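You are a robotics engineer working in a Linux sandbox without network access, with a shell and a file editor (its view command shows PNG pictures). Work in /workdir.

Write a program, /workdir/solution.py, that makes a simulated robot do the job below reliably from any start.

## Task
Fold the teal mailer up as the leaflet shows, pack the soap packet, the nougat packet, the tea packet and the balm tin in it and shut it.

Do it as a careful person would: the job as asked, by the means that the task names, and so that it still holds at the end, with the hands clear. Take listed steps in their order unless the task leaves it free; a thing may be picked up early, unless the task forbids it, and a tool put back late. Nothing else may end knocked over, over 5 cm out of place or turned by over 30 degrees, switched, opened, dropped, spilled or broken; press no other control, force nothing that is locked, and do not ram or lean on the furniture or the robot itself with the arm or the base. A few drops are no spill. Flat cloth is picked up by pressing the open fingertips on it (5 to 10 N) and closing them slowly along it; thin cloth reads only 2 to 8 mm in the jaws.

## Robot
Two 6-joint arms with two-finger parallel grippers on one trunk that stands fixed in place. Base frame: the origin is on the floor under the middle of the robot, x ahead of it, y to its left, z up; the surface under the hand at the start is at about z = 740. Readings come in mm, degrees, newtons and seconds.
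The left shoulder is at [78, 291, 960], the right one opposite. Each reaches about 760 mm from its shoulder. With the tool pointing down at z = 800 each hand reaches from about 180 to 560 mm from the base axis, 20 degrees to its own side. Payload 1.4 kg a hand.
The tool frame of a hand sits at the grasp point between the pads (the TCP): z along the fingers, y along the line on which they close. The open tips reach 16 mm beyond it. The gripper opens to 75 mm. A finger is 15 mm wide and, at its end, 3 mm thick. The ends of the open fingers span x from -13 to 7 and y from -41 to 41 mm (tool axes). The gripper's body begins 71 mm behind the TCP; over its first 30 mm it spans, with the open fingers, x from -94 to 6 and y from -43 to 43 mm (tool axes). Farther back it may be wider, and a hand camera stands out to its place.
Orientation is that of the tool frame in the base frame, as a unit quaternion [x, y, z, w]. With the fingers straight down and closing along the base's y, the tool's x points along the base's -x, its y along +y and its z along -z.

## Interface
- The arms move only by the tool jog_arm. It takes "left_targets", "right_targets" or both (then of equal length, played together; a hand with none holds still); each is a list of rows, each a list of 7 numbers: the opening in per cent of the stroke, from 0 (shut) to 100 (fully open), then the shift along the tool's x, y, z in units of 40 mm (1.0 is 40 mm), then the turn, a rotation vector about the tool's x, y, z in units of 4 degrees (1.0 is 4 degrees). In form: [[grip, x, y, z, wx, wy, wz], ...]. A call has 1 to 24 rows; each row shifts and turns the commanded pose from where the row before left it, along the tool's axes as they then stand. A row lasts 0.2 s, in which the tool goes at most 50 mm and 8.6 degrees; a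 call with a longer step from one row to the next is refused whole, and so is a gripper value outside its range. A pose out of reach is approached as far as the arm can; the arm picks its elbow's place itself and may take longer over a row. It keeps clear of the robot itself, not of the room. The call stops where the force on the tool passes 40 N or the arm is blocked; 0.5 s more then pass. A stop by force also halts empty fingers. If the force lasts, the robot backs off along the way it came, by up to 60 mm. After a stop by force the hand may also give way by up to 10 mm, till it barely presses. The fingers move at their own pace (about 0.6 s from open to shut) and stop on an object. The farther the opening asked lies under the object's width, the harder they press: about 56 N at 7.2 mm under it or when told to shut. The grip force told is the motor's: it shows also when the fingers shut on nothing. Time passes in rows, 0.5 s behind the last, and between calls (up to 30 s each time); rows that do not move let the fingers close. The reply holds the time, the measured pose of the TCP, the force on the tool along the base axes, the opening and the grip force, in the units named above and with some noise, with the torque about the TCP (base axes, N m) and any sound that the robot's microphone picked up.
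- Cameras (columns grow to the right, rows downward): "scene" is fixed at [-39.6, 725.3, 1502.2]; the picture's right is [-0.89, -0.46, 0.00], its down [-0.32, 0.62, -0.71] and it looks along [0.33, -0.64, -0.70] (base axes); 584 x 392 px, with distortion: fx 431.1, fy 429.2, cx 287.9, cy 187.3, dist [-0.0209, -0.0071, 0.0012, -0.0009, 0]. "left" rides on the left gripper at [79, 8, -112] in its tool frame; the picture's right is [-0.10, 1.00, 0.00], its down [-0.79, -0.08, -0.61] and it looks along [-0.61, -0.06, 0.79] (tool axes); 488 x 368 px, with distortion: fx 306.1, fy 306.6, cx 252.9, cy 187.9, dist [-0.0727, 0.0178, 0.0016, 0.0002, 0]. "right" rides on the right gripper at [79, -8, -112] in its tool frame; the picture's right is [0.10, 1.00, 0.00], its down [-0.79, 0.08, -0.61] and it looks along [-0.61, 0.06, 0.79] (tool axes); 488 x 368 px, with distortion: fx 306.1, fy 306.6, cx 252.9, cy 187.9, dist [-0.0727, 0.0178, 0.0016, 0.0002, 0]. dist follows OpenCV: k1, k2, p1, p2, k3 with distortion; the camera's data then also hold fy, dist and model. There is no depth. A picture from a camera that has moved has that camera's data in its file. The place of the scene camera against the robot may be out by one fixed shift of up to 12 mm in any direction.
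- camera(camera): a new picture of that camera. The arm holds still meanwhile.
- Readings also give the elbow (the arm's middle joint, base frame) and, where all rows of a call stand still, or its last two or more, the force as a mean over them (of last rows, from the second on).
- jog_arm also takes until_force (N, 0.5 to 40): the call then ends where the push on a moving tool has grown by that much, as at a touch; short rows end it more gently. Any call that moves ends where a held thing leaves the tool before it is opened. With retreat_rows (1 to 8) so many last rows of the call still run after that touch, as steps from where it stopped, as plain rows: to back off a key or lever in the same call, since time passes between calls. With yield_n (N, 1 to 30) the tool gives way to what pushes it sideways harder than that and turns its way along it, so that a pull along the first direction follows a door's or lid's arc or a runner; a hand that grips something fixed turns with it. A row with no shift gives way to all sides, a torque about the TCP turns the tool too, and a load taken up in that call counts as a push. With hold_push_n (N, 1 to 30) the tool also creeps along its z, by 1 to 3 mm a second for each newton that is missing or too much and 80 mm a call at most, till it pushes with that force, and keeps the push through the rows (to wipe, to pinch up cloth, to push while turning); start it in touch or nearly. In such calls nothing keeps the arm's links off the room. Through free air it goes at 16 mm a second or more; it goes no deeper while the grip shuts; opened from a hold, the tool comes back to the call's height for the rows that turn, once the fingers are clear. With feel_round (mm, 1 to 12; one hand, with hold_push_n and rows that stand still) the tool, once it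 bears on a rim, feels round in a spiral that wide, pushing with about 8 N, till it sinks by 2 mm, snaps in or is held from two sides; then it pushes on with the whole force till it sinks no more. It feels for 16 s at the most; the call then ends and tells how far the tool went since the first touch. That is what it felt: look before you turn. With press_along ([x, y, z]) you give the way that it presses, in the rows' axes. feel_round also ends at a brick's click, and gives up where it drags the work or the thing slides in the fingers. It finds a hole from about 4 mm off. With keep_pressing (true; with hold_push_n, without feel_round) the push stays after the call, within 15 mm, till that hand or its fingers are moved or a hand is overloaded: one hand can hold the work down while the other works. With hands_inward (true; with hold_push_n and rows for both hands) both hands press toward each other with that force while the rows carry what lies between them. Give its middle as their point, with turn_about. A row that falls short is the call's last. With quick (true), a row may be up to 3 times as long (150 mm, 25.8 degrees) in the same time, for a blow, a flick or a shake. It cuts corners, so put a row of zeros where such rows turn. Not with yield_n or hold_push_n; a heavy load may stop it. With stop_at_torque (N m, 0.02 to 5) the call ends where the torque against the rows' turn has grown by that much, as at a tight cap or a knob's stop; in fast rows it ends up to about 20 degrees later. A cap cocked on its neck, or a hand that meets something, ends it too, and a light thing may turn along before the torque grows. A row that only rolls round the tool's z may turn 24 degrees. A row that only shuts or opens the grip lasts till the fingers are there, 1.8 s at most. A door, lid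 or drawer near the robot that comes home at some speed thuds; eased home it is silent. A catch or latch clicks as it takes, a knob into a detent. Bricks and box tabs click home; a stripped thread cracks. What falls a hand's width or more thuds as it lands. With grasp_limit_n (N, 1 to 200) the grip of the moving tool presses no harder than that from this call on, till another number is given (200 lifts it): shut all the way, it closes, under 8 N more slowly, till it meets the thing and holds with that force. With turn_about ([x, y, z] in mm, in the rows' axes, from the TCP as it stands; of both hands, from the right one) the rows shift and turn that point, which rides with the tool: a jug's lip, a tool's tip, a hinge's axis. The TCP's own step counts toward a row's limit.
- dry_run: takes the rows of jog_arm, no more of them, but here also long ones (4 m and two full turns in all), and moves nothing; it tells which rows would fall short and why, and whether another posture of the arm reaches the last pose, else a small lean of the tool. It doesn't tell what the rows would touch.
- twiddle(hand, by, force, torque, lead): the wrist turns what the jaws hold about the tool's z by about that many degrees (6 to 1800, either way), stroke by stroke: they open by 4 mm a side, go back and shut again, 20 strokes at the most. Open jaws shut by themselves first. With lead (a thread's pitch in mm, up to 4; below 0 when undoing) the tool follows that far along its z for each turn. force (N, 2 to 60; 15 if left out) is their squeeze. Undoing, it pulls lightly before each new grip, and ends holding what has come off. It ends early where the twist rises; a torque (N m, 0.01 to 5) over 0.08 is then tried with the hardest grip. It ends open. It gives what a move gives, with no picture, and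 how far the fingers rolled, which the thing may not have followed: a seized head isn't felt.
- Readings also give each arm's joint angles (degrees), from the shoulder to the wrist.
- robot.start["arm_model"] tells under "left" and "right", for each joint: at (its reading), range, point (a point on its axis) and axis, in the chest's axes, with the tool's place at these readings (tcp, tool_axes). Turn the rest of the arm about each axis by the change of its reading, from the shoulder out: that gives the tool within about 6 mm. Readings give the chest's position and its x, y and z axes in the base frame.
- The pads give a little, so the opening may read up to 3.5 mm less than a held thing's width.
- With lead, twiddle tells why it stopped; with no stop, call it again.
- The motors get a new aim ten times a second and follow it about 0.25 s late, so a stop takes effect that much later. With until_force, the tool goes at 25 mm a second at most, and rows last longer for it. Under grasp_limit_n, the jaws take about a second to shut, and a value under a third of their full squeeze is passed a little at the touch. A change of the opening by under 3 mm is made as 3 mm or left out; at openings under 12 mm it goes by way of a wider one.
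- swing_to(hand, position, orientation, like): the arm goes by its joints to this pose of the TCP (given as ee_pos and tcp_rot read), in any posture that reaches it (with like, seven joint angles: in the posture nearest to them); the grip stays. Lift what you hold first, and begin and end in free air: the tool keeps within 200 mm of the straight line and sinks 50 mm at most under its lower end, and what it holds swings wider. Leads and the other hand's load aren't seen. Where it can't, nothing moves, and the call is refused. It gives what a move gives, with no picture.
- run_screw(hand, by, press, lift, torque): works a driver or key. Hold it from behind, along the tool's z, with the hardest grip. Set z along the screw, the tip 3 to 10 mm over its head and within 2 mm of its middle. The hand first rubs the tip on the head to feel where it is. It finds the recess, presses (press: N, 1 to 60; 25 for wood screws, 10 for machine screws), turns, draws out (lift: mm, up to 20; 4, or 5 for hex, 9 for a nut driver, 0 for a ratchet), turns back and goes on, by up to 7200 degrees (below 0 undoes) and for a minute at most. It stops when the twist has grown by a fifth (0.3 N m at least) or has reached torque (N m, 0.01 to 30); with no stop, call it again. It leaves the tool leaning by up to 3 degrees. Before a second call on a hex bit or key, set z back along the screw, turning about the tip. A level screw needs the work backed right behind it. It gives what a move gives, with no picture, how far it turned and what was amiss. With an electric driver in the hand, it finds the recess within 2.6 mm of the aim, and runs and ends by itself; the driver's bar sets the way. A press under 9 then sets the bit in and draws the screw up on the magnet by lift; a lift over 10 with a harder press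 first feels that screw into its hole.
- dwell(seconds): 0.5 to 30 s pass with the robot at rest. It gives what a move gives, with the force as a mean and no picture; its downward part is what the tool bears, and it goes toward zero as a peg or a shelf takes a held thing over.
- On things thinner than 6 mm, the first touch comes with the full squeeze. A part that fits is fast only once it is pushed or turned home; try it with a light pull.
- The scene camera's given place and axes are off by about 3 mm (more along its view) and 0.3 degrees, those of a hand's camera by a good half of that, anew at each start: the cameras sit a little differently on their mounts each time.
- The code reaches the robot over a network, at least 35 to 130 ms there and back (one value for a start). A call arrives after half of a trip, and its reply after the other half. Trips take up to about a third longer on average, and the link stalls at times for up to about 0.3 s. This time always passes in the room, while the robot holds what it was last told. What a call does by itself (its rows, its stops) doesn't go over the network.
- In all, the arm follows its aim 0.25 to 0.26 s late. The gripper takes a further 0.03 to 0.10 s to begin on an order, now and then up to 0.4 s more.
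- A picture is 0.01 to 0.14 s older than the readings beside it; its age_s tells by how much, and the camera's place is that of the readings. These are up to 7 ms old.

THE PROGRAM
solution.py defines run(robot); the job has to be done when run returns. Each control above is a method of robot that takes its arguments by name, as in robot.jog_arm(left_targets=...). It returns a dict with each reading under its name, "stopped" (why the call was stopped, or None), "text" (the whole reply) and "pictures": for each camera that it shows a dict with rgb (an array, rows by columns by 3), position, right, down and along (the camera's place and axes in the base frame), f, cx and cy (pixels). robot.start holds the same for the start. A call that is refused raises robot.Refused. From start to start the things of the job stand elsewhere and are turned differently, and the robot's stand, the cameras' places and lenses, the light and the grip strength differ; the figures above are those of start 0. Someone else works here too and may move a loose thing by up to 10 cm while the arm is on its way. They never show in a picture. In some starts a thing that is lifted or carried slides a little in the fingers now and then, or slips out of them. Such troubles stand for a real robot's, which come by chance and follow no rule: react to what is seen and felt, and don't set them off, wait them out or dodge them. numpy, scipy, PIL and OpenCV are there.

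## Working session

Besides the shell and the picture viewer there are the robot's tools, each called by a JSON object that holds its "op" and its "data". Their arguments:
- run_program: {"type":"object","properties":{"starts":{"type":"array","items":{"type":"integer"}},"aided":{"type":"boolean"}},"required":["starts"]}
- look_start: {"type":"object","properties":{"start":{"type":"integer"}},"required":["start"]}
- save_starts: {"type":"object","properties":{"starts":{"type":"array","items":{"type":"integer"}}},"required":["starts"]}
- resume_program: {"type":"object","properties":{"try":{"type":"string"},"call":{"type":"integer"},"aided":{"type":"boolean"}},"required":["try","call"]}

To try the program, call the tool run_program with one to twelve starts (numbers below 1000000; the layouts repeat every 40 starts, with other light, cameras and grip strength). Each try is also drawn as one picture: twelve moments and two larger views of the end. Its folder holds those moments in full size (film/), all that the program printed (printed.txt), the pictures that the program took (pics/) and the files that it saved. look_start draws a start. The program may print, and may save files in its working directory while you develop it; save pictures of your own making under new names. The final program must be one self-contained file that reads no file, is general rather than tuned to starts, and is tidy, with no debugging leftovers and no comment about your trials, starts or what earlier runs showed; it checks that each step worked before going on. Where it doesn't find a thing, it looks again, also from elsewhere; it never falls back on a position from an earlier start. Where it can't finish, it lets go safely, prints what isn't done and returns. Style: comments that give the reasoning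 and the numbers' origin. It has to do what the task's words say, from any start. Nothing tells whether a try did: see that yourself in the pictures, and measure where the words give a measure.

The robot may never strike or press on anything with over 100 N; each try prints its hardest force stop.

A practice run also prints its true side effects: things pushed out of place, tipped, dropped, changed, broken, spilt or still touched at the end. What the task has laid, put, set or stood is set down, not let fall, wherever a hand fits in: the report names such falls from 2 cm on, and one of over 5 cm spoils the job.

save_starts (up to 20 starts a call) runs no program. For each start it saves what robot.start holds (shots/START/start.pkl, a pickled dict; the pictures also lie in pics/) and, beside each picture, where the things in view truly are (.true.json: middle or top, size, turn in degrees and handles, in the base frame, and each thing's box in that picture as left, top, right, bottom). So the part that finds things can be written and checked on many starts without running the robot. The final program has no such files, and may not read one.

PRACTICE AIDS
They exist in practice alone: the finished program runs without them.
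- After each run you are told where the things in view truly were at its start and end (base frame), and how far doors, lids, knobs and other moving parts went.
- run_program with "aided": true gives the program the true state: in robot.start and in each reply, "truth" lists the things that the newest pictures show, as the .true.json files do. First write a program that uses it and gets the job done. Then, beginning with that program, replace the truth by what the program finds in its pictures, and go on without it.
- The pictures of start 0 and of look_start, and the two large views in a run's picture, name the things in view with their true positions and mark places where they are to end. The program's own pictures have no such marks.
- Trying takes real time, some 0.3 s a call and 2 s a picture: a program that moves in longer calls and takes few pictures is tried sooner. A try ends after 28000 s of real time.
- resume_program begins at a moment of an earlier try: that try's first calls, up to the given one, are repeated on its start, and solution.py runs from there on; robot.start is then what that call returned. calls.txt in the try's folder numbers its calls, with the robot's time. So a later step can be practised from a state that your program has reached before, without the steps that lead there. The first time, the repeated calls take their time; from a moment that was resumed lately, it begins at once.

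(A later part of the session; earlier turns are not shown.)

```bash
cd /workdir && cat src/a_geom.py src/b_arm.py
```

```text
import re
from contextlib import suppress
from itertools import product

import numpy as np
import cv2
from scipy.optimize import least_squares
from scipy.spatial.transform import Rotation

LEFT, RIGHT = "left", "right"
HANDS = (LEFT, RIGHT)
TABLE = 740.0
UP = np.array([0.0, 0.0, 1.0])
CAMERA = np.array([79.0, 0.0, -112.0])      # a hand camera's place in the tool frame


class Trouble(Exception):
    """A step could not be done, or did not hold."""


# ---------------------------------------------------------------- geometry

def unit(v):
    v = np.asarray(v, float)
    return v / np.linalg.norm(v)


def turn(axis, degrees):
    """Rotation matrix about a unit axis."""
    x, y, z = axis
    k = np.array([[0, -z, y], [z, 0, -x], [-y, x, 0.0]])
    a = np.radians(degrees)
    return np.eye(3) + np.sin(a) * k + (1 - np.cos(a)) * k @ k


def rx(degrees):
    return turn((1, 0, 0), degrees)


def ry(degrees):
    return turn((0, 1, 0), degrees)


def rz(degrees):
    return turn((0, 0, 1), degrees)


def from_rotvec(degrees):
    angle = np.linalg.norm(degrees)
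    return turn(np.asarray(degrees) / angle, angle) if angle > 1e-9 else np.eye(3)


def rotvec(rot):
    return np.degrees(cv2.Rodrigues(np.ascontiguousarray(rot))[0].ravel())


def pose(position=(0, 0, 0), rot=np.eye(3)):
    t = np.eye(4)
    t[:3, :3], t[:3, 3] = rot, position
    return t


def inv(t):
    return pose(-t[:3, :3].T @ t[:3, 3], t[:3, :3].T)


def apply(t, points):
    return np.asarray(points, float) @ t[:3, :3].T + t[:3, 3]


def shifted(t, by):
    return pose(t[:3, 3] + by, t[:3, :3])


def wrap(degrees):
    return (degrees + 180) % 360 - 180


def yaw_of(t):
    return np.degrees(np.arctan2(t[1, 0], t[0, 0]))


def cosd(a):
    return np.cos(np.radians(a))


def sind(a):
    return np.sin(np.radians(a))


def blend(a, b, share):
    """The pose that share of the way from a to b."""
    spin = rotvec(a[:3, :3].T @ b[:3, :3])
    return pose(a[:3, 3] + share * (b[:3, 3] - a[:3, 3]), a[:3, :3] @ from_rotvec(spin * share))


def apart(a, b):
    """Distance (mm) and angle (degrees) between two poses."""
    return np.linalg.norm(a[:3, 3] - b[:3, 3]), np.linalg.norm(rotvec(a[:3, :3].T @ b[:3, :3]))


def hand_down(heading, lean=0.0, toward=0.0):
    """Tool axes with the fingers down and the gripper's back (its -x) facing `heading`;
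    then the fingertips are swung by `lean` degrees to the direction `toward`."""
    return turn((sind(toward), -cosd(toward), 0), lean) @ rz(heading) @ np.diag([-1.0, 1, -1])


def bearing(v):
    return np.degrees(np.arctan2(v[1], v[0]))


def gaze(position, target):
    """The tool pose at `position` from which the hand's camera sees `target` above the fingers,
    that is 24 degrees from the tool's z toward the gripper's back."""
    rot = hand_down(0)
    for _ in range(4):
        sight = np.subtract(target, position) - rot @ CAMERA
        slant = np.degrees(np.arctan2(np.hypot(*sight[:2]), -sight[2]))
        rot = hand_down(bearing(sight), slant - 24, bearing(sight))
    return pose(position, rot)
# -------------------------------------------------------------------- arms

JOINTS = [0, 1, 3, 4, 5, 6]     # the third of the seven listed joints is a fixed dummy
TIP = 16.0                      # the fingertips reach this far beyond the TCP
STROKE = 75.0
# Degrees by which each joint yields per N m of gravity load without its motor
# noticing, and rough link masses (kg) for that load; both fitted to camera measurements.
SAG = np.array([0.0, 0.06, 0.12, 0.7, 0.5, 0.0])
MASSES = (1.2, 1.0, 0.45, 0.4, 0.9)
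# The motors hold their aim like springs (N m per radian, from force against lag).
STIFFNESS = np.array([80.0, 80.0, 80.0, 11.0, 10.0, 10.0])
FLEX = 0.6                      # mm a newton by which links and gears give unseen by the motors
# Corners of the gripper's body and the hand camera (tool frame). They must keep out of the
# plate that carries the arms, which with the robot's own margin reaches to x = 188.
HULL = np.array([(x, y, z) for x in (-94, 6) for y in (-43, 43) for z in (-71, -101)] + [(95, 0, -112)]
                + [(-44 + x, y, -170) for x, y in ((34, 0), (-34, 0), (0, 34), (0, -34))], float)
PLATE_FRONT, PLATE_BOTTOM, PLATE_TOP = 188.0, 790.0, 905.0


class Arm:
    """Kinematics of one arm, with the joint offsets that separate its readings from the truth."""

    def __init__(self, start, hand):
        model = start["arm_model"][hand]
        chest = np.array(start["chest position"], float)
        self.hand = hand
        self.side = 1 if hand == LEFT else -1
        self.rest = np.array(model["at"], float)[JOINTS]
        self.low, self.high = np.array(model["range"], float)[JOINTS].T
        self.points = np.array(model["point"], float)[JOINTS] + chest
        self.axes = np.array([unit(a) for a in np.array(model["axis"])[JOINTS]])
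        tool = Rotation.from_matrix(np.array(model["tool_axes"]).T).as_matrix()
        self.tool = pose(np.array(model["tcp"]) + chest, tool)
        self.offsets = np.zeros(6)
        self.mount = np.eye(4)      # error of the camera's seat on the hand

    def chain(self, q):
        """Tool pose, and a point and the axis of each joint, at joint angles q."""
        rot, shift = np.eye(3), np.zeros(3)
        points, axes = np.empty((6, 3)), np.empty((6, 3))
        for i in range(6):
            points[i], axes[i] = rot @ self.points[i] + shift, rot @ self.axes[i]
            rot = rot @ turn(self.axes[i], q[i] - self.rest[i])
            shift = points[i] - rot @ self.points[i]
        return pose(shift, rot) @ self.tool, points, axes

    def forward(self, q):
        return self.chain(q)[0]

    def solve(self, target, q):
        """Joint angles nearest to q for a tool pose, and the miss in mm (1 degree counts 3.5 mm)."""
        q = np.array(q, float)
        for _ in range(40):
            tool, points, axes = self.chain(q)
            spin = np.radians(rotvec(target[:3, :3] @ tool[:3, :3].T))
            miss = np.r_[target[:3, 3] - tool[:3, 3], 200 * spin]
            if np.linalg.norm(miss) < 0.05:
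                break
            jac = np.vstack([np.cross(axes, tool[:3, 3] - points).T, 200 * axes.T])
            step = np.degrees(np.linalg.solve(jac.T @ jac + 25 * np.eye(6), jac.T @ miss))
            q = np.clip(q + step * min(1, 20 / np.abs(step).max()), self.low, self.high)
        return q, np.linalg.norm(miss)

    def sag(self, q):
        tool, points, axes = self.chain(q)
        centres = [(points[1] + points[2]) / 2, (points[2] + points[3]) / 2, points[3], points[4],
                   apply(tool, (-40, 0, -110))]
        torque = np.zeros(6)
        for centre, mass, carried_by in zip(centres, MASSES, (2, 3, 3, 4, 6)):
            moment = np.cross(centre - points[:carried_by], (0, 0, -9.81e-3 * mass))
            torque[:carried_by] += (moment * axes[:carried_by]).sum(1)
        return SAG * torque

    def error(self, q):
        """The rigid motion that takes the pose read at q to the true one."""
        return self.forward(q + self.offsets + self.sag(q)) @ inv(self.forward(q))

    def give(self, q, push):
        """Degrees by which the joints lag their aim while the tool exerts `push`: a force in the
        base frame, at the fingertips or at the place along the jaws' line that a fourth number gives."""
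        tool, points, axes = self.chain(q)
        at = apply(tool, (0, push[3] if len(push) > 3 else 0, TIP))
        torque = np.cross(axes, at - points) @ push[:3] / 1000
        return np.degrees(torque / STIFFNESS)

    def command_for(self, target, q, push=None):
        """The pose to ask for so that the tool truly comes to `target` and pushes there with the
        force `push`; the joint angles asked; the miss."""
        bias = self.offsets + self.sag(q)
        true_q, miss = self.solve(target, q + bias)
        q = true_q - self.offsets - self.sag(true_q - bias)
        if push is not None:
            q = q + self.give(q, push)
        return self.forward(q), q, miss

    def posture(self, target):
        """Joint angles for a true pose, whatever the arm's present ones; None if out of reach."""
        bearing = np.degrees(np.arctan2(target[1, 3] - self.points[0, 1], target[0, 3] - self.points[0, 0]))
        for roll in (0, -80, 80):
            _, q, miss = self.command_for(target, np.array([-bearing, 40, 85, 45, 90, roll]))
            if miss < 0.5:
                return q
        return None

    def margin(self, q):
        """Degrees left to the nearest joint limit. The elbow is straight at 14, not at its limit."""
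        return min((q - self.low).min(), (self.high - q).min(), q[2] - 24)


class Rig:
    """The robot's controls in terms of true tool poses."""

    carrying = False
    clicks = 0

    def __init__(self, robot):
        self.robot = robot
        self.reading = robot.start
        self.arms = {h: Arm(robot.start, h) for h in HANDS}
        self.command = {h: self.read_pose(h) for h in HANDS}
        self.opening = {h: self.reading[h + "_opening"] for h in HANDS}
        self.aim = {h: self.where(h) for h in HANDS}

    def read_pose(self, hand):
        rot = Rotation.from_quat(self.reading[hand + "_tcp_rot"]).as_matrix()
        return pose(self.reading[hand + "_ee_pos"], rot)

    def joints(self, hand):
        return np.array(self.reading[hand + "_joint angles"], float)[JOINTS]

    def where(self, hand):
        return self.arms[hand].error(self.joints(hand)) @ self.read_pose(hand)

    def force(self, hand):
        return np.array(self.reading[hand + "_force"], float)

    def gap(self, hand):
        return self.reading[hand + "_opening"]

    @staticmethod
    def steps(first, waypoints, pace=40.0, spin=7.5):
        """One pose a row along straight legs; a row may take 50 mm and 8.6 degrees at the most."""
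        rows = []
        for point in waypoints:
            distance, angle = apart(first, point)
            count = max(1, int(np.ceil(max(distance / pace, angle / spin) - 1e-6)))
            rows += [blend(first, point, (i + 1) / count) for i in range(count)]
            first = point
        return rows

    def trace(self, hand, rows, q=None, pushes=None):
        """Commands and joint angles for true poses, or None where the arm can't follow them."""
        arm = self.arms[hand]
        q = self.joints(hand) if q is None else q
        commands, angles = [], []
        for i, row in enumerate(rows):
            command, q, miss = arm.command_for(row, q, None if pushes is None else pushes[min(i, len(pushes) - 1)])
            x, _, z = apply(command, HULL).T
            if miss > 0.5 or arm.margin(q) < 0.5 or ((x < PLATE_FRONT) & (z > PLATE_BOTTOM) & (z < PLATE_TOP)).any():
                return None
            commands.append(command)
            angles.append(q)
        return commands, angles

    def play(self, paths, openings=None, pushes=None, **options):
        """Run true poses, one a row, for one hand or both. False if the call was stopped."""
        count = max(len(p) for p in paths.values())
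        plan = {}
        for hand, path in paths.items():
            path = list(path) + [path[-1]] * (count - len(path))
            traced = self.trace(hand, path, pushes=(pushes or {}).get(hand))
            if traced is None:
                raise Trouble(f"the {hand} arm can't reach where it has to go")
            gaps = list(np.atleast_1d((openings or {}).get(hand, self.opening[hand])))
            plan[hand] = list(zip(path, traced[0], gaps + [gaps[-1]] * (count - len(gaps))))
        done = 0
        while done < count:
            rows, ends, command = {hand: [] for hand in plan}, [], dict(self.command)
            for i in range(done, count):
                # A change of push moves the command too, which can make a row longer than allowed.
                parts = max(len(self.steps(command[h], [plan[h][i][1]], 49, 8.4)) for h in plan)
                if len(ends) + parts > 24:
                    break
                ends += [i] * parts
                for hand in plan:
                    marks = [blend(command[hand], plan[hand][i][1], k / parts) for k in range(parts + 1)]
                    for a, b in zip(marks, marks[1:]):
                        step = inv(a) @ b
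                        rows[hand].append([float(np.clip(100 * plan[hand][i][2] / STROKE, 0, 100)),
                                           *(step[:3, 3] / 40).tolist(), *(rotvec(step[:3, :3]) / 4).tolist()])
                    command[hand] = marks[-1]
            try:
                self.reading = self.robot.jog_arm(**{h + "_targets": r for h, r in rows.items()}, **options)
            except self.robot.Refused as refusal:
                raise Trouble(f"a move was refused: {refusal}") from None
            self.clicks += sum(line.count("click") for line in self.reading["text"].splitlines() if "heard" in line)
            done = ends[-1] + 1
            for hand in plan:
                self.aim[hand], self.command[hand], self.opening[hand] = plan[hand][done - 1]
            why = self.reading["stopped"] or ""
            if why or "out of reach" in self.reading["text"]:
                # A springy flap that touches both fingers and gives way counts as a lost hold.
                row = re.search(r"row (\d+)", why)
                harmless = row and "left the tool" in why and not self.carrying
                # A stop sets the commands of both hands back to poses that aren't told.
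                for hand in sorted(HANDS, key=lambda h: h in plan):
                    if hand in plan or not harmless:
                        self.command[hand], self.aim[hand] = self.read_pose(hand), self.where(hand)
                    self.restate(hand)
                if not harmless:
                    return False
                done = max(ends[min(int(row[1]), len(ends)) - 1], ends[0] + (ends[0] < count - 1))
        return True

    def restate(self, hand):
        command = self.command[hand]
        with suppress(self.robot.Refused):
            self.reading = self.robot.swing_to(hand=hand, position=command[:3, 3].tolist(),
                                               orientation=Rotation.from_matrix(command[:3, :3]).as_quat().tolist(),
                                               like=list(self.reading[hand + "_joint angles"]))

    def move(self, hand, *waypoints, pace=40.0, spin=7.5, opening=None, **options):
        rows = self.steps(self.aim[hand], waypoints, pace, spin)
        return self.play({hand: rows}, None if opening is None else {hand: opening}, **options)

    def ease(self, hand, waypoints, pushes=None):
        """The least joint margin along these poses; -1 if the arm can't take them all."""
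        q = self.arms[hand].posture(waypoints[0])
        traced = None if q is None else self.trace(hand, waypoints, q, pushes)
        return -1 if traced is None else min(self.arms[hand].margin(q) for q in traced[1])

    def route(self, hand, goal):
        """Rows to a pose in free air. The position goes straight, but the turn follows the joints,
        since the shortest turn may lie beyond the wrist's range."""
        arm, start = self.arms[hand], self.aim[hand]
        first, last = self.joints(hand), arm.posture(goal)
        if last is None:
            raise Trouble(f"the {hand} arm can't reach where it has to go")
        count = int(max(np.abs(last - first).max() / 6.5, apart(start, goal)[0] / 36, apart(start, goal)[1] / 6.5)) + 1
        shares = np.arange(1, count + 1) / count
        swung = [arm.error(q) @ arm.forward(q) for q in first + shares[:, None] * (last - first)]
        straight = [pose(blend(start, goal, s)[:3, 3], t[:3, :3]) for s, t in zip(shares, swung)]
        if self.trace(hand, straight) is not None:
            return straight
        return [shifted(t, (0, 0, max(0, s[2, 3] - t[2, 3]))) for s, t in zip(straight, swung)]

    def travel(self, goals, openings=None):
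        if not self.play({h: self.route(h, goal) for h, goal in goals.items()}, openings):
            raise Trouble("an arm was stopped on its way")

    def settle(self, hand, target, rounds=2, most=25.0):
        """Make up for the lag that friction and load leave between the aim and the hand."""
        for _ in range(rounds):
            lag = apply(target, (0, 0, TIP)) - apply(self.where(hand), (0, 0, TIP))
            lead = self.aim[hand][:3, 3] + lag - target[:3, 3]
            if np.linalg.norm(lag) < 1.2 or np.linalg.norm(lead) > most:
                break
            self.play({hand: [shifted(self.aim[hand], lag)] * 2})

    def drive(self, hand, marks, force, most, jaw=0.0):
        """Go through close (pose, direction) marks against a flap that resists along those directions.
        The arm gives 2 to 11 mm a newton, so each step is led by the force that the last lag showed."""
        arm, tip = self.arms[hand], (0, jaw, TIP)
        for mark, way in list(marks) + [marks[-1]]:
            for _ in range(5):
                push, target = force * way, shifted(mark, way * force * FLEX)
                if not self.play({hand: self.steps(self.aim[hand], [target], 12)}, pushes={hand: [(*push, jaw)]}):
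                    raise Trouble("a flap is stuck")
                q = self.joints(hand)
                soft = apply(arm.forward(q + arm.give(q, (*way, jaw))), tip) - apply(arm.forward(q), tip) + FLEX * way
                lag = apply(target, tip) - apply(self.where(hand), tip)
                if DEBUG: note('d%.1f' % force, *lag.round().astype(int), end=' ')
                force = float(np.clip(force + lag @ soft / (soft @ soft + 2), 0, most))
                if lag @ way < 6:
                    break
            else:
                break
        return push

    def track(self, hand, marks, most=45.0):
        """Go through close (pose, opening) marks under a load whose direction isn't known:
        the lag that is left at each mark is added to the lead of the next aim."""
        lead = np.zeros(3)
        for mark, opening in marks:
            for _ in range(4):
                rows = self.steps(self.aim[hand], [shifted(mark, lead)], 8, 4)
                if not self.play({hand: rows}, {hand: np.linspace(self.opening[hand], opening, len(rows) + 1)[1:]}):
                    raise Trouble("a flap is stuck")
                lag = apply(mark, (0, 0, TIP)) - apply(self.where(hand), (0, 0, TIP))
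                if DEBUG: note('t', *lag.round().astype(int), end=' ')
                lead = lead + 0.9 * lag
                lead *= most / max(most, np.linalg.norm(lead))
                if np.linalg.norm(lag) < 4.5:
                    break
            if DEBUG: note('lead', lead.round())

    def back_off(self, hand, waypoints, push, pace=15.0):
        """Leave a loaded pose, dropping the push over the first rows."""
        rows = self.steps(self.aim[hand], waypoints, pace)
        self.play({hand: rows}, pushes={hand: [push * share for share in (0.75, 0.5, 0.25, 0)]})

    def move_both(self, waypoints, pace=40.0, spin=7.5, openings=None):
        return self.play({h: self.steps(self.aim[h], w, pace, spin) for h, w in waypoints.items()}, openings)

    def grip(self, hand, opening, **options):
        return self.play({hand: [self.aim[hand]]}, {hand: opening}, **options)

    def picture(self, camera):
        view = View(self.robot.camera(camera=camera)["pictures"][camera], camera)
        if camera in HANDS:
            view.q, view.tool = self.joints(camera), self.read_pose(camera)
            view.seat = inv(view.tool) @ view.place
            view.place = self.where(camera) @ view.seat @ self.arms[camera].mount
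            view.hide(self.where(camera), self.gap(camera))
        return view

    def look(self, hand):
        """A hand's picture once the arm has come to rest, as a picture is older than the readings."""
        self.reading = self.robot.dwell(seconds=0.5)
        return self.picture(hand)
```

```bash
cd /workdir && cat src/c_view.py src/d_blank.py src/e_model.py
```

```text
# ----------------------------------------------------------------- pictures

# A map of the table: a cell every 4 mm, rows along the robot's x, columns along its y.
CELL = 4.0
GROUND = np.stack(np.meshgrid(np.arange(0, 900, CELL), np.arange(-760, 760, CELL), [TABLE], indexing="ij"), -1)[:, :, 0]


class View:
    """A picture with its camera's model."""

    def __init__(self, data, name):
        self.name = name
        self.rgb = np.asarray(data["rgb"])
        axes = np.array([data["right"], data["down"], data["along"]], float).T
        self.place = pose(data["position"], Rotation.from_matrix(axes).as_matrix())
        self.focal = np.array([data["f"], data.get("fy", data["f"])], float)
        self.centre = np.array([data["cx"], data["cy"]], float)
        self.dist = np.array(data.get("dist", np.zeros(5)), float)
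        r, g, b = cv2.split(cv2.GaussianBlur(self.rgb.astype(np.float32), (0, 0), 0.7))
        # Teal has much less red than green and blue, wood much more, and the grey robot
        # lies between; the 30 keeps the grain of dark pixels from counting as colour.
        self.cool = ((g + b) / 2 - r) / (r + g + b + 30)
        self.teal = self.cool > 0.07
        self.warm = (self.cool < -0.08) & (r > 70)
        # Log ratios of red and blue to green don't change with brightness, and a cast only shifts them.
        self.chroma, self.bright = np.log(np.dstack([r + 4, b + 4]) / (g + 4)[..., None]), np.maximum(r, g)
        self.clear = np.ones(r.shape, np.uint8)

    def hide(self, tool, gap):
        """Mark what the camera's own gripper covers: two pyramids of fingers on the body."""
        sections = (((-8, 7), 3, TIP), ((-50, 7), 20, -25), ((-94, 8), 30, -62))
        parts = [[(x, side * (gap / 2 + y), z) for xs, thick, z in sections for x in xs for y in (0, thick)]
                 for side in (-1, 1)]
        parts.append([(x, y, z) for x in (-96, 8) for y in (-46, 46) for z in (-68, -90)])
        self.clear = cv2.erode(1 - self.cover([apply(tool, corners) for corners in parts]), np.ones((9, 9)))

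    def project(self, points, place=None):
        place = self.place if place is None else place
        local = (np.asarray(points, float) - place[:3, 3]) @ place[:3, :3]
        depth = np.maximum(local[..., 2], 1e-3)
        x, y = local[..., 0] / depth, local[..., 1] / depth
        k1, k2, p1, p2, k3 = self.dist
        r2 = np.minimum(x * x + y * y, 1.5)     # beyond the picture the polynomial folds back
        radial = 1 + r2 * (k1 + r2 * (k2 + r2 * k3))
        flat = np.stack([x * radial + 2 * p1 * x * y + p2 * (r2 + 2 * x * x),
                         y * radial + p1 * (r2 + 2 * y * y) + 2 * p2 * x * y], -1)
        return np.clip(flat * self.focal + self.centre, -1e4, 1e4)

    def on_level(self, pixels, z):
        """Where the rays through these pixels meet the level plane at height z."""
        matrix = np.array([[self.focal[0], 0, self.centre[0]], [0, self.focal[1], self.centre[1]], [0, 0, 1]])
        flat = cv2.undistortPoints(np.asarray(pixels, float).reshape(-1, 1, 2), matrix, self.dist).reshape(-1, 2)
        rays = np.c_[flat, np.ones(len(flat))] @ self.place[:3, :3].T
        return self.place[:3, 3] + rays * ((z - self.place[2, 3]) / rays[:, 2])[:, None]

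    @staticmethod
    def sample(image, pixels):
        pixels = np.asarray(pixels, np.float32)
        grid = pixels.reshape(-1, pixels.shape[-2], 2)
        values = cv2.remap(image.astype(np.float32), grid[..., 0], grid[..., 1], cv2.INTER_LINEAR)
        return values.reshape(pixels.shape[:-1] + image.shape[2:])

    def from_above(self, image, height=0.0):
        """An image of this camera laid on the table's map; 0 where it shows nothing of it."""
        ahead = (GROUND - self.place[:3, 3]) @ self.place[:3, 2] > 0
        return self.sample(image * self.clear, self.project(GROUND + (0, 0, height))) * ahead

    def cover(self, solids):
        """The mask of what these convex solids, each given by its corners, cover in the picture."""
        mask = np.zeros(self.clear.shape, np.uint8)
        pixels = np.round(self.project(np.vstack(solids)) * 8).astype(np.int32)
        for corners in np.split(pixels, np.cumsum([len(s) for s in solids[:-1]], dtype=int)):
            cv2.fillConvexPoly(mask, cv2.convexHull(corners), 1, shift=3)
        return mask


class Silhouette:
    """Fits a model to pictures by the pixels that it covers: each pixel votes for or against being covered."""

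    def __init__(self, views, votes, solids_of):
        self.views, self.solids_of = views, solids_of
        self.votes = [(vote * view.clear).astype(np.float32) for view, vote in zip(views, votes)]

    def covers(self, x):
        solids = self.solids_of(x)
        return [view.cover(solids) for view in self.views]

    def score(self, x):
        return sum(cv2.sumElems(cv2.copyTo(vote, cover))[0] for vote, cover in zip(self.votes, self.covers(x)))

    def agreement(self, x):
        """The mean vote of the covered pixels, and their number."""
        count = sum(int((cover & view.clear).sum()) for view, cover in zip(self.views, self.covers(x)))
        return self.score(x) / max(count, 1), count

    def climb(self, x, steps, scales, cost=lambda x: 0.0):
        """Step along each parameter for as long as that gains, with ever finer steps."""
        x = np.array(x, float)
        best = self.score(x) - cost(x)
        for scale in scales:
            for _ in range(8):
                before = best
                for step in np.diag(steps)[np.nonzero(steps)] * scale:
                    for way in (step, -step):
                        moved = False
                        while (value := self.score(x + way) - cost(x + way)) > best:
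                            x, best, moved = x + way, value, True
                        if moved:
                            break
                if best == before:
                    break
        return x, best
# ------------------------------------------------------------ the flat blank
# Box frame: origin on the table under the middle of the floor panel, x along the
# long side, y toward the lid, z up. All sizes were measured on the blank, in mm.

CARD = 3.0
HALF_OUTLINE = [
    (0, -104.5), (7, -107.5), (10.5, -114.6), (95, -114.6), (95, -112.8), (122, -110.6), (146.5, -97.6),
    (146.5, -60), (146.5, -57.9), (156.3, -57.9), (163, -54), (218.8, -50.9), (218.8, 50.9), (163, 54),
    (156.3, 57.9), (146.5, 57.9), (146.5, 60), (146.5, 97.6), (122, 110.4), (95, 112.3), (95, 114.6), (87, 117),
    (99.5, 120.8), (112, 130), (125.5, 147.6), (135, 164.2), (135, 200.4), (87.2, 216.6), (87.2, 224.3),
    (81.9, 224.3), (81.9, 256), (78.6, 266.4), (72, 272.6), (62, 275.8), (0, 275.8)]
OUTLINE = np.array(HALF_OUTLINE + [(-x, y) for x, y in HALF_OUTLINE[-2:0:-1]], float)


def search_blank(views):
    """The pose at which the blank's outline best covers teal and leaves wood outside,
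    and the share of the blank that is seen there."""
    evidence = np.clip(sum(v.from_above(v.teal * 1.0 - v.warm) for v in views), -1, 1).astype(np.float32)
    half, best = 78, (-np.inf,)
    padded = np.pad(evidence, half)
    for yaw in range(0, 360, 3):
        shape = np.zeros((2 * half + 1,) * 2, np.float32)
        corners = (OUTLINE @ rz(yaw)[:2, :2].T)[:, ::-1] / CELL + half
        cv2.fillPoly(shape, [np.round(corners).astype(np.int32)], 1)
        ring = cv2.dilate(shape, np.ones((11, 11))) - shape
        _, score, _, (column, row) = cv2.minMaxLoc(cv2.matchTemplate(padded, shape - 0.6 * ring, cv2.TM_CCORR))
        if score > best[0]:
            best = score, pose(GROUND[row, column], rz(yaw)), score / (shape + 0.6 * ring).sum()
    return best[1:]


def edge_points(polygon, spacing=4.0, shortest=8.0):
    """Points along an anticlockwise polygon's sides, with their outward normals."""
    points, normals = [], []
    for a, b in zip(polygon, np.roll(polygon, -1, 0)):
        length = np.linalg.norm(b - a)
        if length >= shortest:
            count = max(1, int(length / spacing))
            points += [a + (b - a) * (i + 0.5) / count for i in range(count)]
            normals += [np.array([b[1] - a[1], a[0] - b[0]]) / length] * count
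    return np.array(points), np.array(normals)


def match_outline(view, place, reach):
    """Pair the blank's outline, seen from `place` (box frame), with the teal-to-wood edges within
    `reach` pixels. Gives the model points, the pixels found and the edges' normals there."""
    flat, normal = edge_points(OUTLINE)
    # An edge that faces the camera shows the card's dark side, which ends on the table.
    facing = ((place[:2, 3] - flat) * normal).sum(1) > 0
    points = np.c_[flat, np.where(facing, 0, CARD)]
    pixels = view.project(points, place)
    along = view.project(points + np.c_[-normal[:, 1], normal[:, 0], 0 * facing], place) - pixels
    across = np.c_[along[:, 1], -along[:, 0]] / (np.linalg.norm(along, axis=1)[:, None] + 1e-9)
    outward = view.project(points + np.c_[normal, 0 * facing], place) - pixels
    across *= np.sign((outward * across).sum(1))[:, None]
    offsets = np.arange(-reach - 3, reach + 3.1, 0.5)
    lines = pixels[:, None] + across[:, None] * offsets[None, :, None]
    teal, warm, red = (view.sample(image, lines) for image in (view.teal, view.warm, view.rgb[..., 0]))
    rise = (red[:, 7:-5] - red[:, 5:-7]).clip(0) * (teal[:, :-12] > 0.5) * (warm[:, 12:] > 0.5)
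    offsets = offsets[6:-6]
    score = rise / (1 + (offsets / reach) ** 2)
    weight = rise ** 2 * (np.abs(np.arange(len(offsets)) - score.argmax(1)[:, None]) <= 3)
    found = pixels + across * ((weight * offsets).sum(1) / (weight.sum(1) + 1e-9))[:, None]
    good = score.max(1) > 3
    return points[good], found[good], across[good]


def edge_misses(view, place, matches):
    points, pixels, normals = matches
    return ((view.project(points, place) - pixels) * normals).sum(1)


def fit_camera(view, guess, reaches=(45, 45, 30, 30, 20, 12, 8, 5, 3, 3)):
    """The camera's pose over the flat blank, from its outline. An uncalibrated hand camera is
    mostly turned (up to 6 degrees, 35 pixels), so its position is held while the search is wide."""
    place = guess
    for reach in reaches:
        matches = match_outline(view, place, reach)
        if len(matches[0]) < 30:
            return None

        def moved(x, place=place):
            return pose(place[:3, 3] + x[:3], from_rotvec(x[3:] / 3.5) @ place[:3, :3])

        def misses(x):
            trial = moved(x)
            drift = (trial[:3, 3] - guess[:3, 3]) * (0.1 if reach > 10 else 0.02)
            return np.r_[edge_misses(view, trial, matches), drift]

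        place = moved(least_squares(misses, np.zeros(6), loss="cauchy", f_scale=max(0.5, reach / 8)).x)
    if np.median(np.abs(edge_misses(view, place, matches))) > 0.6:
        return None
    return place, matches


def calibrate(rig, sightings, box):
    """Fit both arms' joint offsets, the cameras' seats and the blank's pose to hand pictures of it.
    The priors are the stated errors: a degree at the shoulder, up to three at the wrist, 2 mm at a seat."""
    spread = np.tile(np.r_[0.8, 1.0, 1.5, 2.0, 2.0, 3.0, 1.2, 1.2, 2.0, 0.2, 0.2, 0.2], 2)
    notes = []
    for view, place, matches in sightings:
        # How firmly the picture fixes each way of moving the camera; edges are good to about half a
        # pixel but err together, and the arm's play adds about 1 mm and 0.25 degrees that no model has.
        base = edge_misses(view, place, matches)
        jac = np.array([edge_misses(view, place @ pose(d[:3], from_rotvec(d[3:])), matches) - base
                        for d in np.eye(6) * 0.01]).T / 0.01
        covariance = np.linalg.inv(jac.T @ jac / 1.5 ** 2 + 1e-4 * np.eye(6))
        covariance += np.diag([1.0] * 3 + [0.2] * 3) ** 2
        arm = rig.arms[view.name]
        notes.append((view, place, np.linalg.cholesky(np.linalg.inv(covariance)).T, view.q + arm.sag(view.q),
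                      inv(arm.forward(view.q)) @ view.tool @ view.seat))

    def unpack(x):
        parts = {h: (p[:6], pose(p[6:9], from_rotvec(p[9:]))) for h, p in zip(HANDS, x[:24].reshape(2, 12))}
        return parts, pose(box[:3, 3] + [x[24], x[25], 0], rz(x[26]) @ box[:3, :3])

    def misses(x):
        parts, trial = unpack(x)
        rows = [x[:24] / spread, x[24:] / (15, 15, 3)]
        for view, place, weight, q, seat in notes:
            offsets, mount = parts[view.name]
            slip = inv(trial @ place) @ rig.arms[view.name].forward(q + offsets) @ seat @ mount
            rows.append(weight @ np.r_[slip[:3, 3], rotvec(slip[:3, :3])])
        return np.concatenate(rows)

    fit = least_squares(misses, np.zeros(27), loss="soft_l1", f_scale=2.0)
    parts, box = unpack(fit.x)
    for hand, (offsets, mount) in parts.items():
        rig.arms[hand].offsets, rig.arms[hand].mount = offsets, mount
    for hand in HANDS:
        arm = rig.arms[hand]
        rig.aim[hand] = arm.error(rig.joints(hand)) @ rig.command[hand]
    return box, np.sqrt(np.mean(fit.fun[27:] ** 2))
# ------------------------------------------------------- the jointed mailer

def mirrored(polygon):
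    return [(-x, y) for x, y in polygon[::-1]]


def whole(half):
    return half + mirrored([p for p in half if p[0]])


def build_panels():
    """Each panel: its parent, a point of its crease, the direction from it to its parent,
    and its anticlockwise outline on the flat blank."""
    panels = {
        "floor": (None, (0, 0), 0, whole([(98.3, -56.4), (98.3, 56.4)])),
        "front": ("floor", (0, -56.4), 90, whole([(0, -104.5), (7, -107.5), (10.5, -114.6), (95, -114.6), (95, -56.4)])),
        "back": ("floor", (0, 56.4), -90, whole([(95, 56.4), (95, 114.6)])),
        "lid": ("back", (0, 114.6), -90, whole([(87.2, 114.6), (87.2, 224.3)])),
        "tuck": ("lid", (0, 224.3), -90,
                 whole([(81.9, 224.3), (81.9, 256), (78.6, 266.4), (72, 272.6), (62, 275.8)]))}
    ear = [(95, 60), (146.5, 60), (146.5, 97.6), (122, 110.5), (95, 112.5)]
    right = {
        "front ear": ("front", 95, [(x, -y) for x, y in ear[::-1]]),
        "back ear": ("back", 95, ear),
        "outer": ("floor", 98.3, [(98.3, -57.9), (156.3, -57.9), (156.3, 57.9), (98.3, 57.9)]),
        "top": ("outer", 156.3, [(156.3, -57.9), (163, -54), (163, 54), (156.3, 57.9)]),
        "inner": ("top", 163, [(163, -54), (218.8, -50.9), (218.8, 50.9), (163, 54)]),
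        "wing": ("lid", 87.2, [(87.2, 117), (99.5, 120.8), (112, 130), (125.5, 147.6), (135, 164.2),
                               (135, 200.4), (87.2, 216.6)])}
    for name, (parent, x, outline) in right.items():
        for side, sign in ((LEFT, -1), (RIGHT, 1)):
            panels[f"{side} {name}"] = (f"{side} {parent}" if parent in right else parent, (sign * x, 0),
                                        90 + 90 * sign, outline if sign > 0 else mirrored(outline))
    return {name: (parent, np.array([*at, CARD / 2]), inward, np.array(outline, float))
            for name, (parent, at, inward, outline) in panels.items()}


PANELS = build_panels()


def panel_poses(angles):
    """For each panel, the motion that takes it from the flat blank to its folded place."""
    poses = {}
    for name, (parent, at, inward, _) in PANELS.items():
        rot = turn((-sind(inward), cosd(inward), 0), angles.get(name, 0.0))
        poses[name] = poses.get(parent, np.eye(4)) @ pose(at - rot @ at, rot)
    return poses


SLABS = {name: np.array([(x, y, z) for x, y in panel[3] for z in (0, CARD)]) for name, panel in PANELS.items()}
HINGES = list(PANELS)[1:]
# The walls and the lid meet other panels at a right angle; the flaps can fold farther.
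FARTHEST = [91 if name.split()[-1] in ("front", "back", "outer", "lid") else 130 for name in HINGES]


def flat_pose(x, y, yaw):
    return pose((x, y, TABLE), rz(yaw))


class Sheets(Silhouette):
    """Card is teal on its faces but brown on its cut edges, so only the face toward a camera counts."""

    def covers(self, x):
        slabs = self.solids_of(x)
        return [view.cover([s[int((view.place[:3, 3] - s[0]) @ (s[1] - s[0]) > 0)::2] for s in slabs])
                for view in self.views]


def fit_mailer(views, box, expected, doubtful=(), fixed=()):
    """The mailer's pose and its creases' angles from its silhouette, and how well that agrees with the
    pictures. Doubtful creases are searched over their whole range; an angle that makes no difference
    to the silhouette stays as expected."""
    def solids_of(x):
        place = flat_pose(*x[:3])
        return [apply(place @ motion, SLABS[name]) for name, motion in panel_poses(dict(zip(HINGES, x[3:]))).items()]

    def cost(x):
        # A degree off the expected angle has to gain 2 pixels.
        return 2.0 * np.abs(x - prior)[3:].sum() + 100 * np.abs(x[3:] - x[3:].clip(-3, FARTHEST)).sum()

    fit = Sheets(views, [np.clip((v.cool - 0.02) / 0.07, -1, 1) for v in views], solids_of)
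    prior = np.r_[box[:2, 3], yaw_of(box), [expected.get(name, 0.0) for name in HINGES]]
    whole_body = np.r_[4, 4, 1.5, np.zeros(len(HINGES))]
    x, _ = fit.climb(prior, whole_body, (8, 3, 1))
    for name in list(doubtful) * 2:
        trials = np.tile(x, (14, 1))
        trials[1:, 3 + HINGES.index(name)] = np.arange(0, 130, 10)
        x = max(trials, key=lambda t: fit.score(t) - cost(t))
        x, _ = fit.climb(x, whole_body, (1,))
    x, _ = fit.climb(x, np.r_[2, 2, 0.6, [3.0 * (name not in fixed) for name in HINGES]], (2, 1, 0.4), cost)
    return flat_pose(*x[:3]), dict(zip(HINGES, x[3:])), fit.agreement(x)[0]
```

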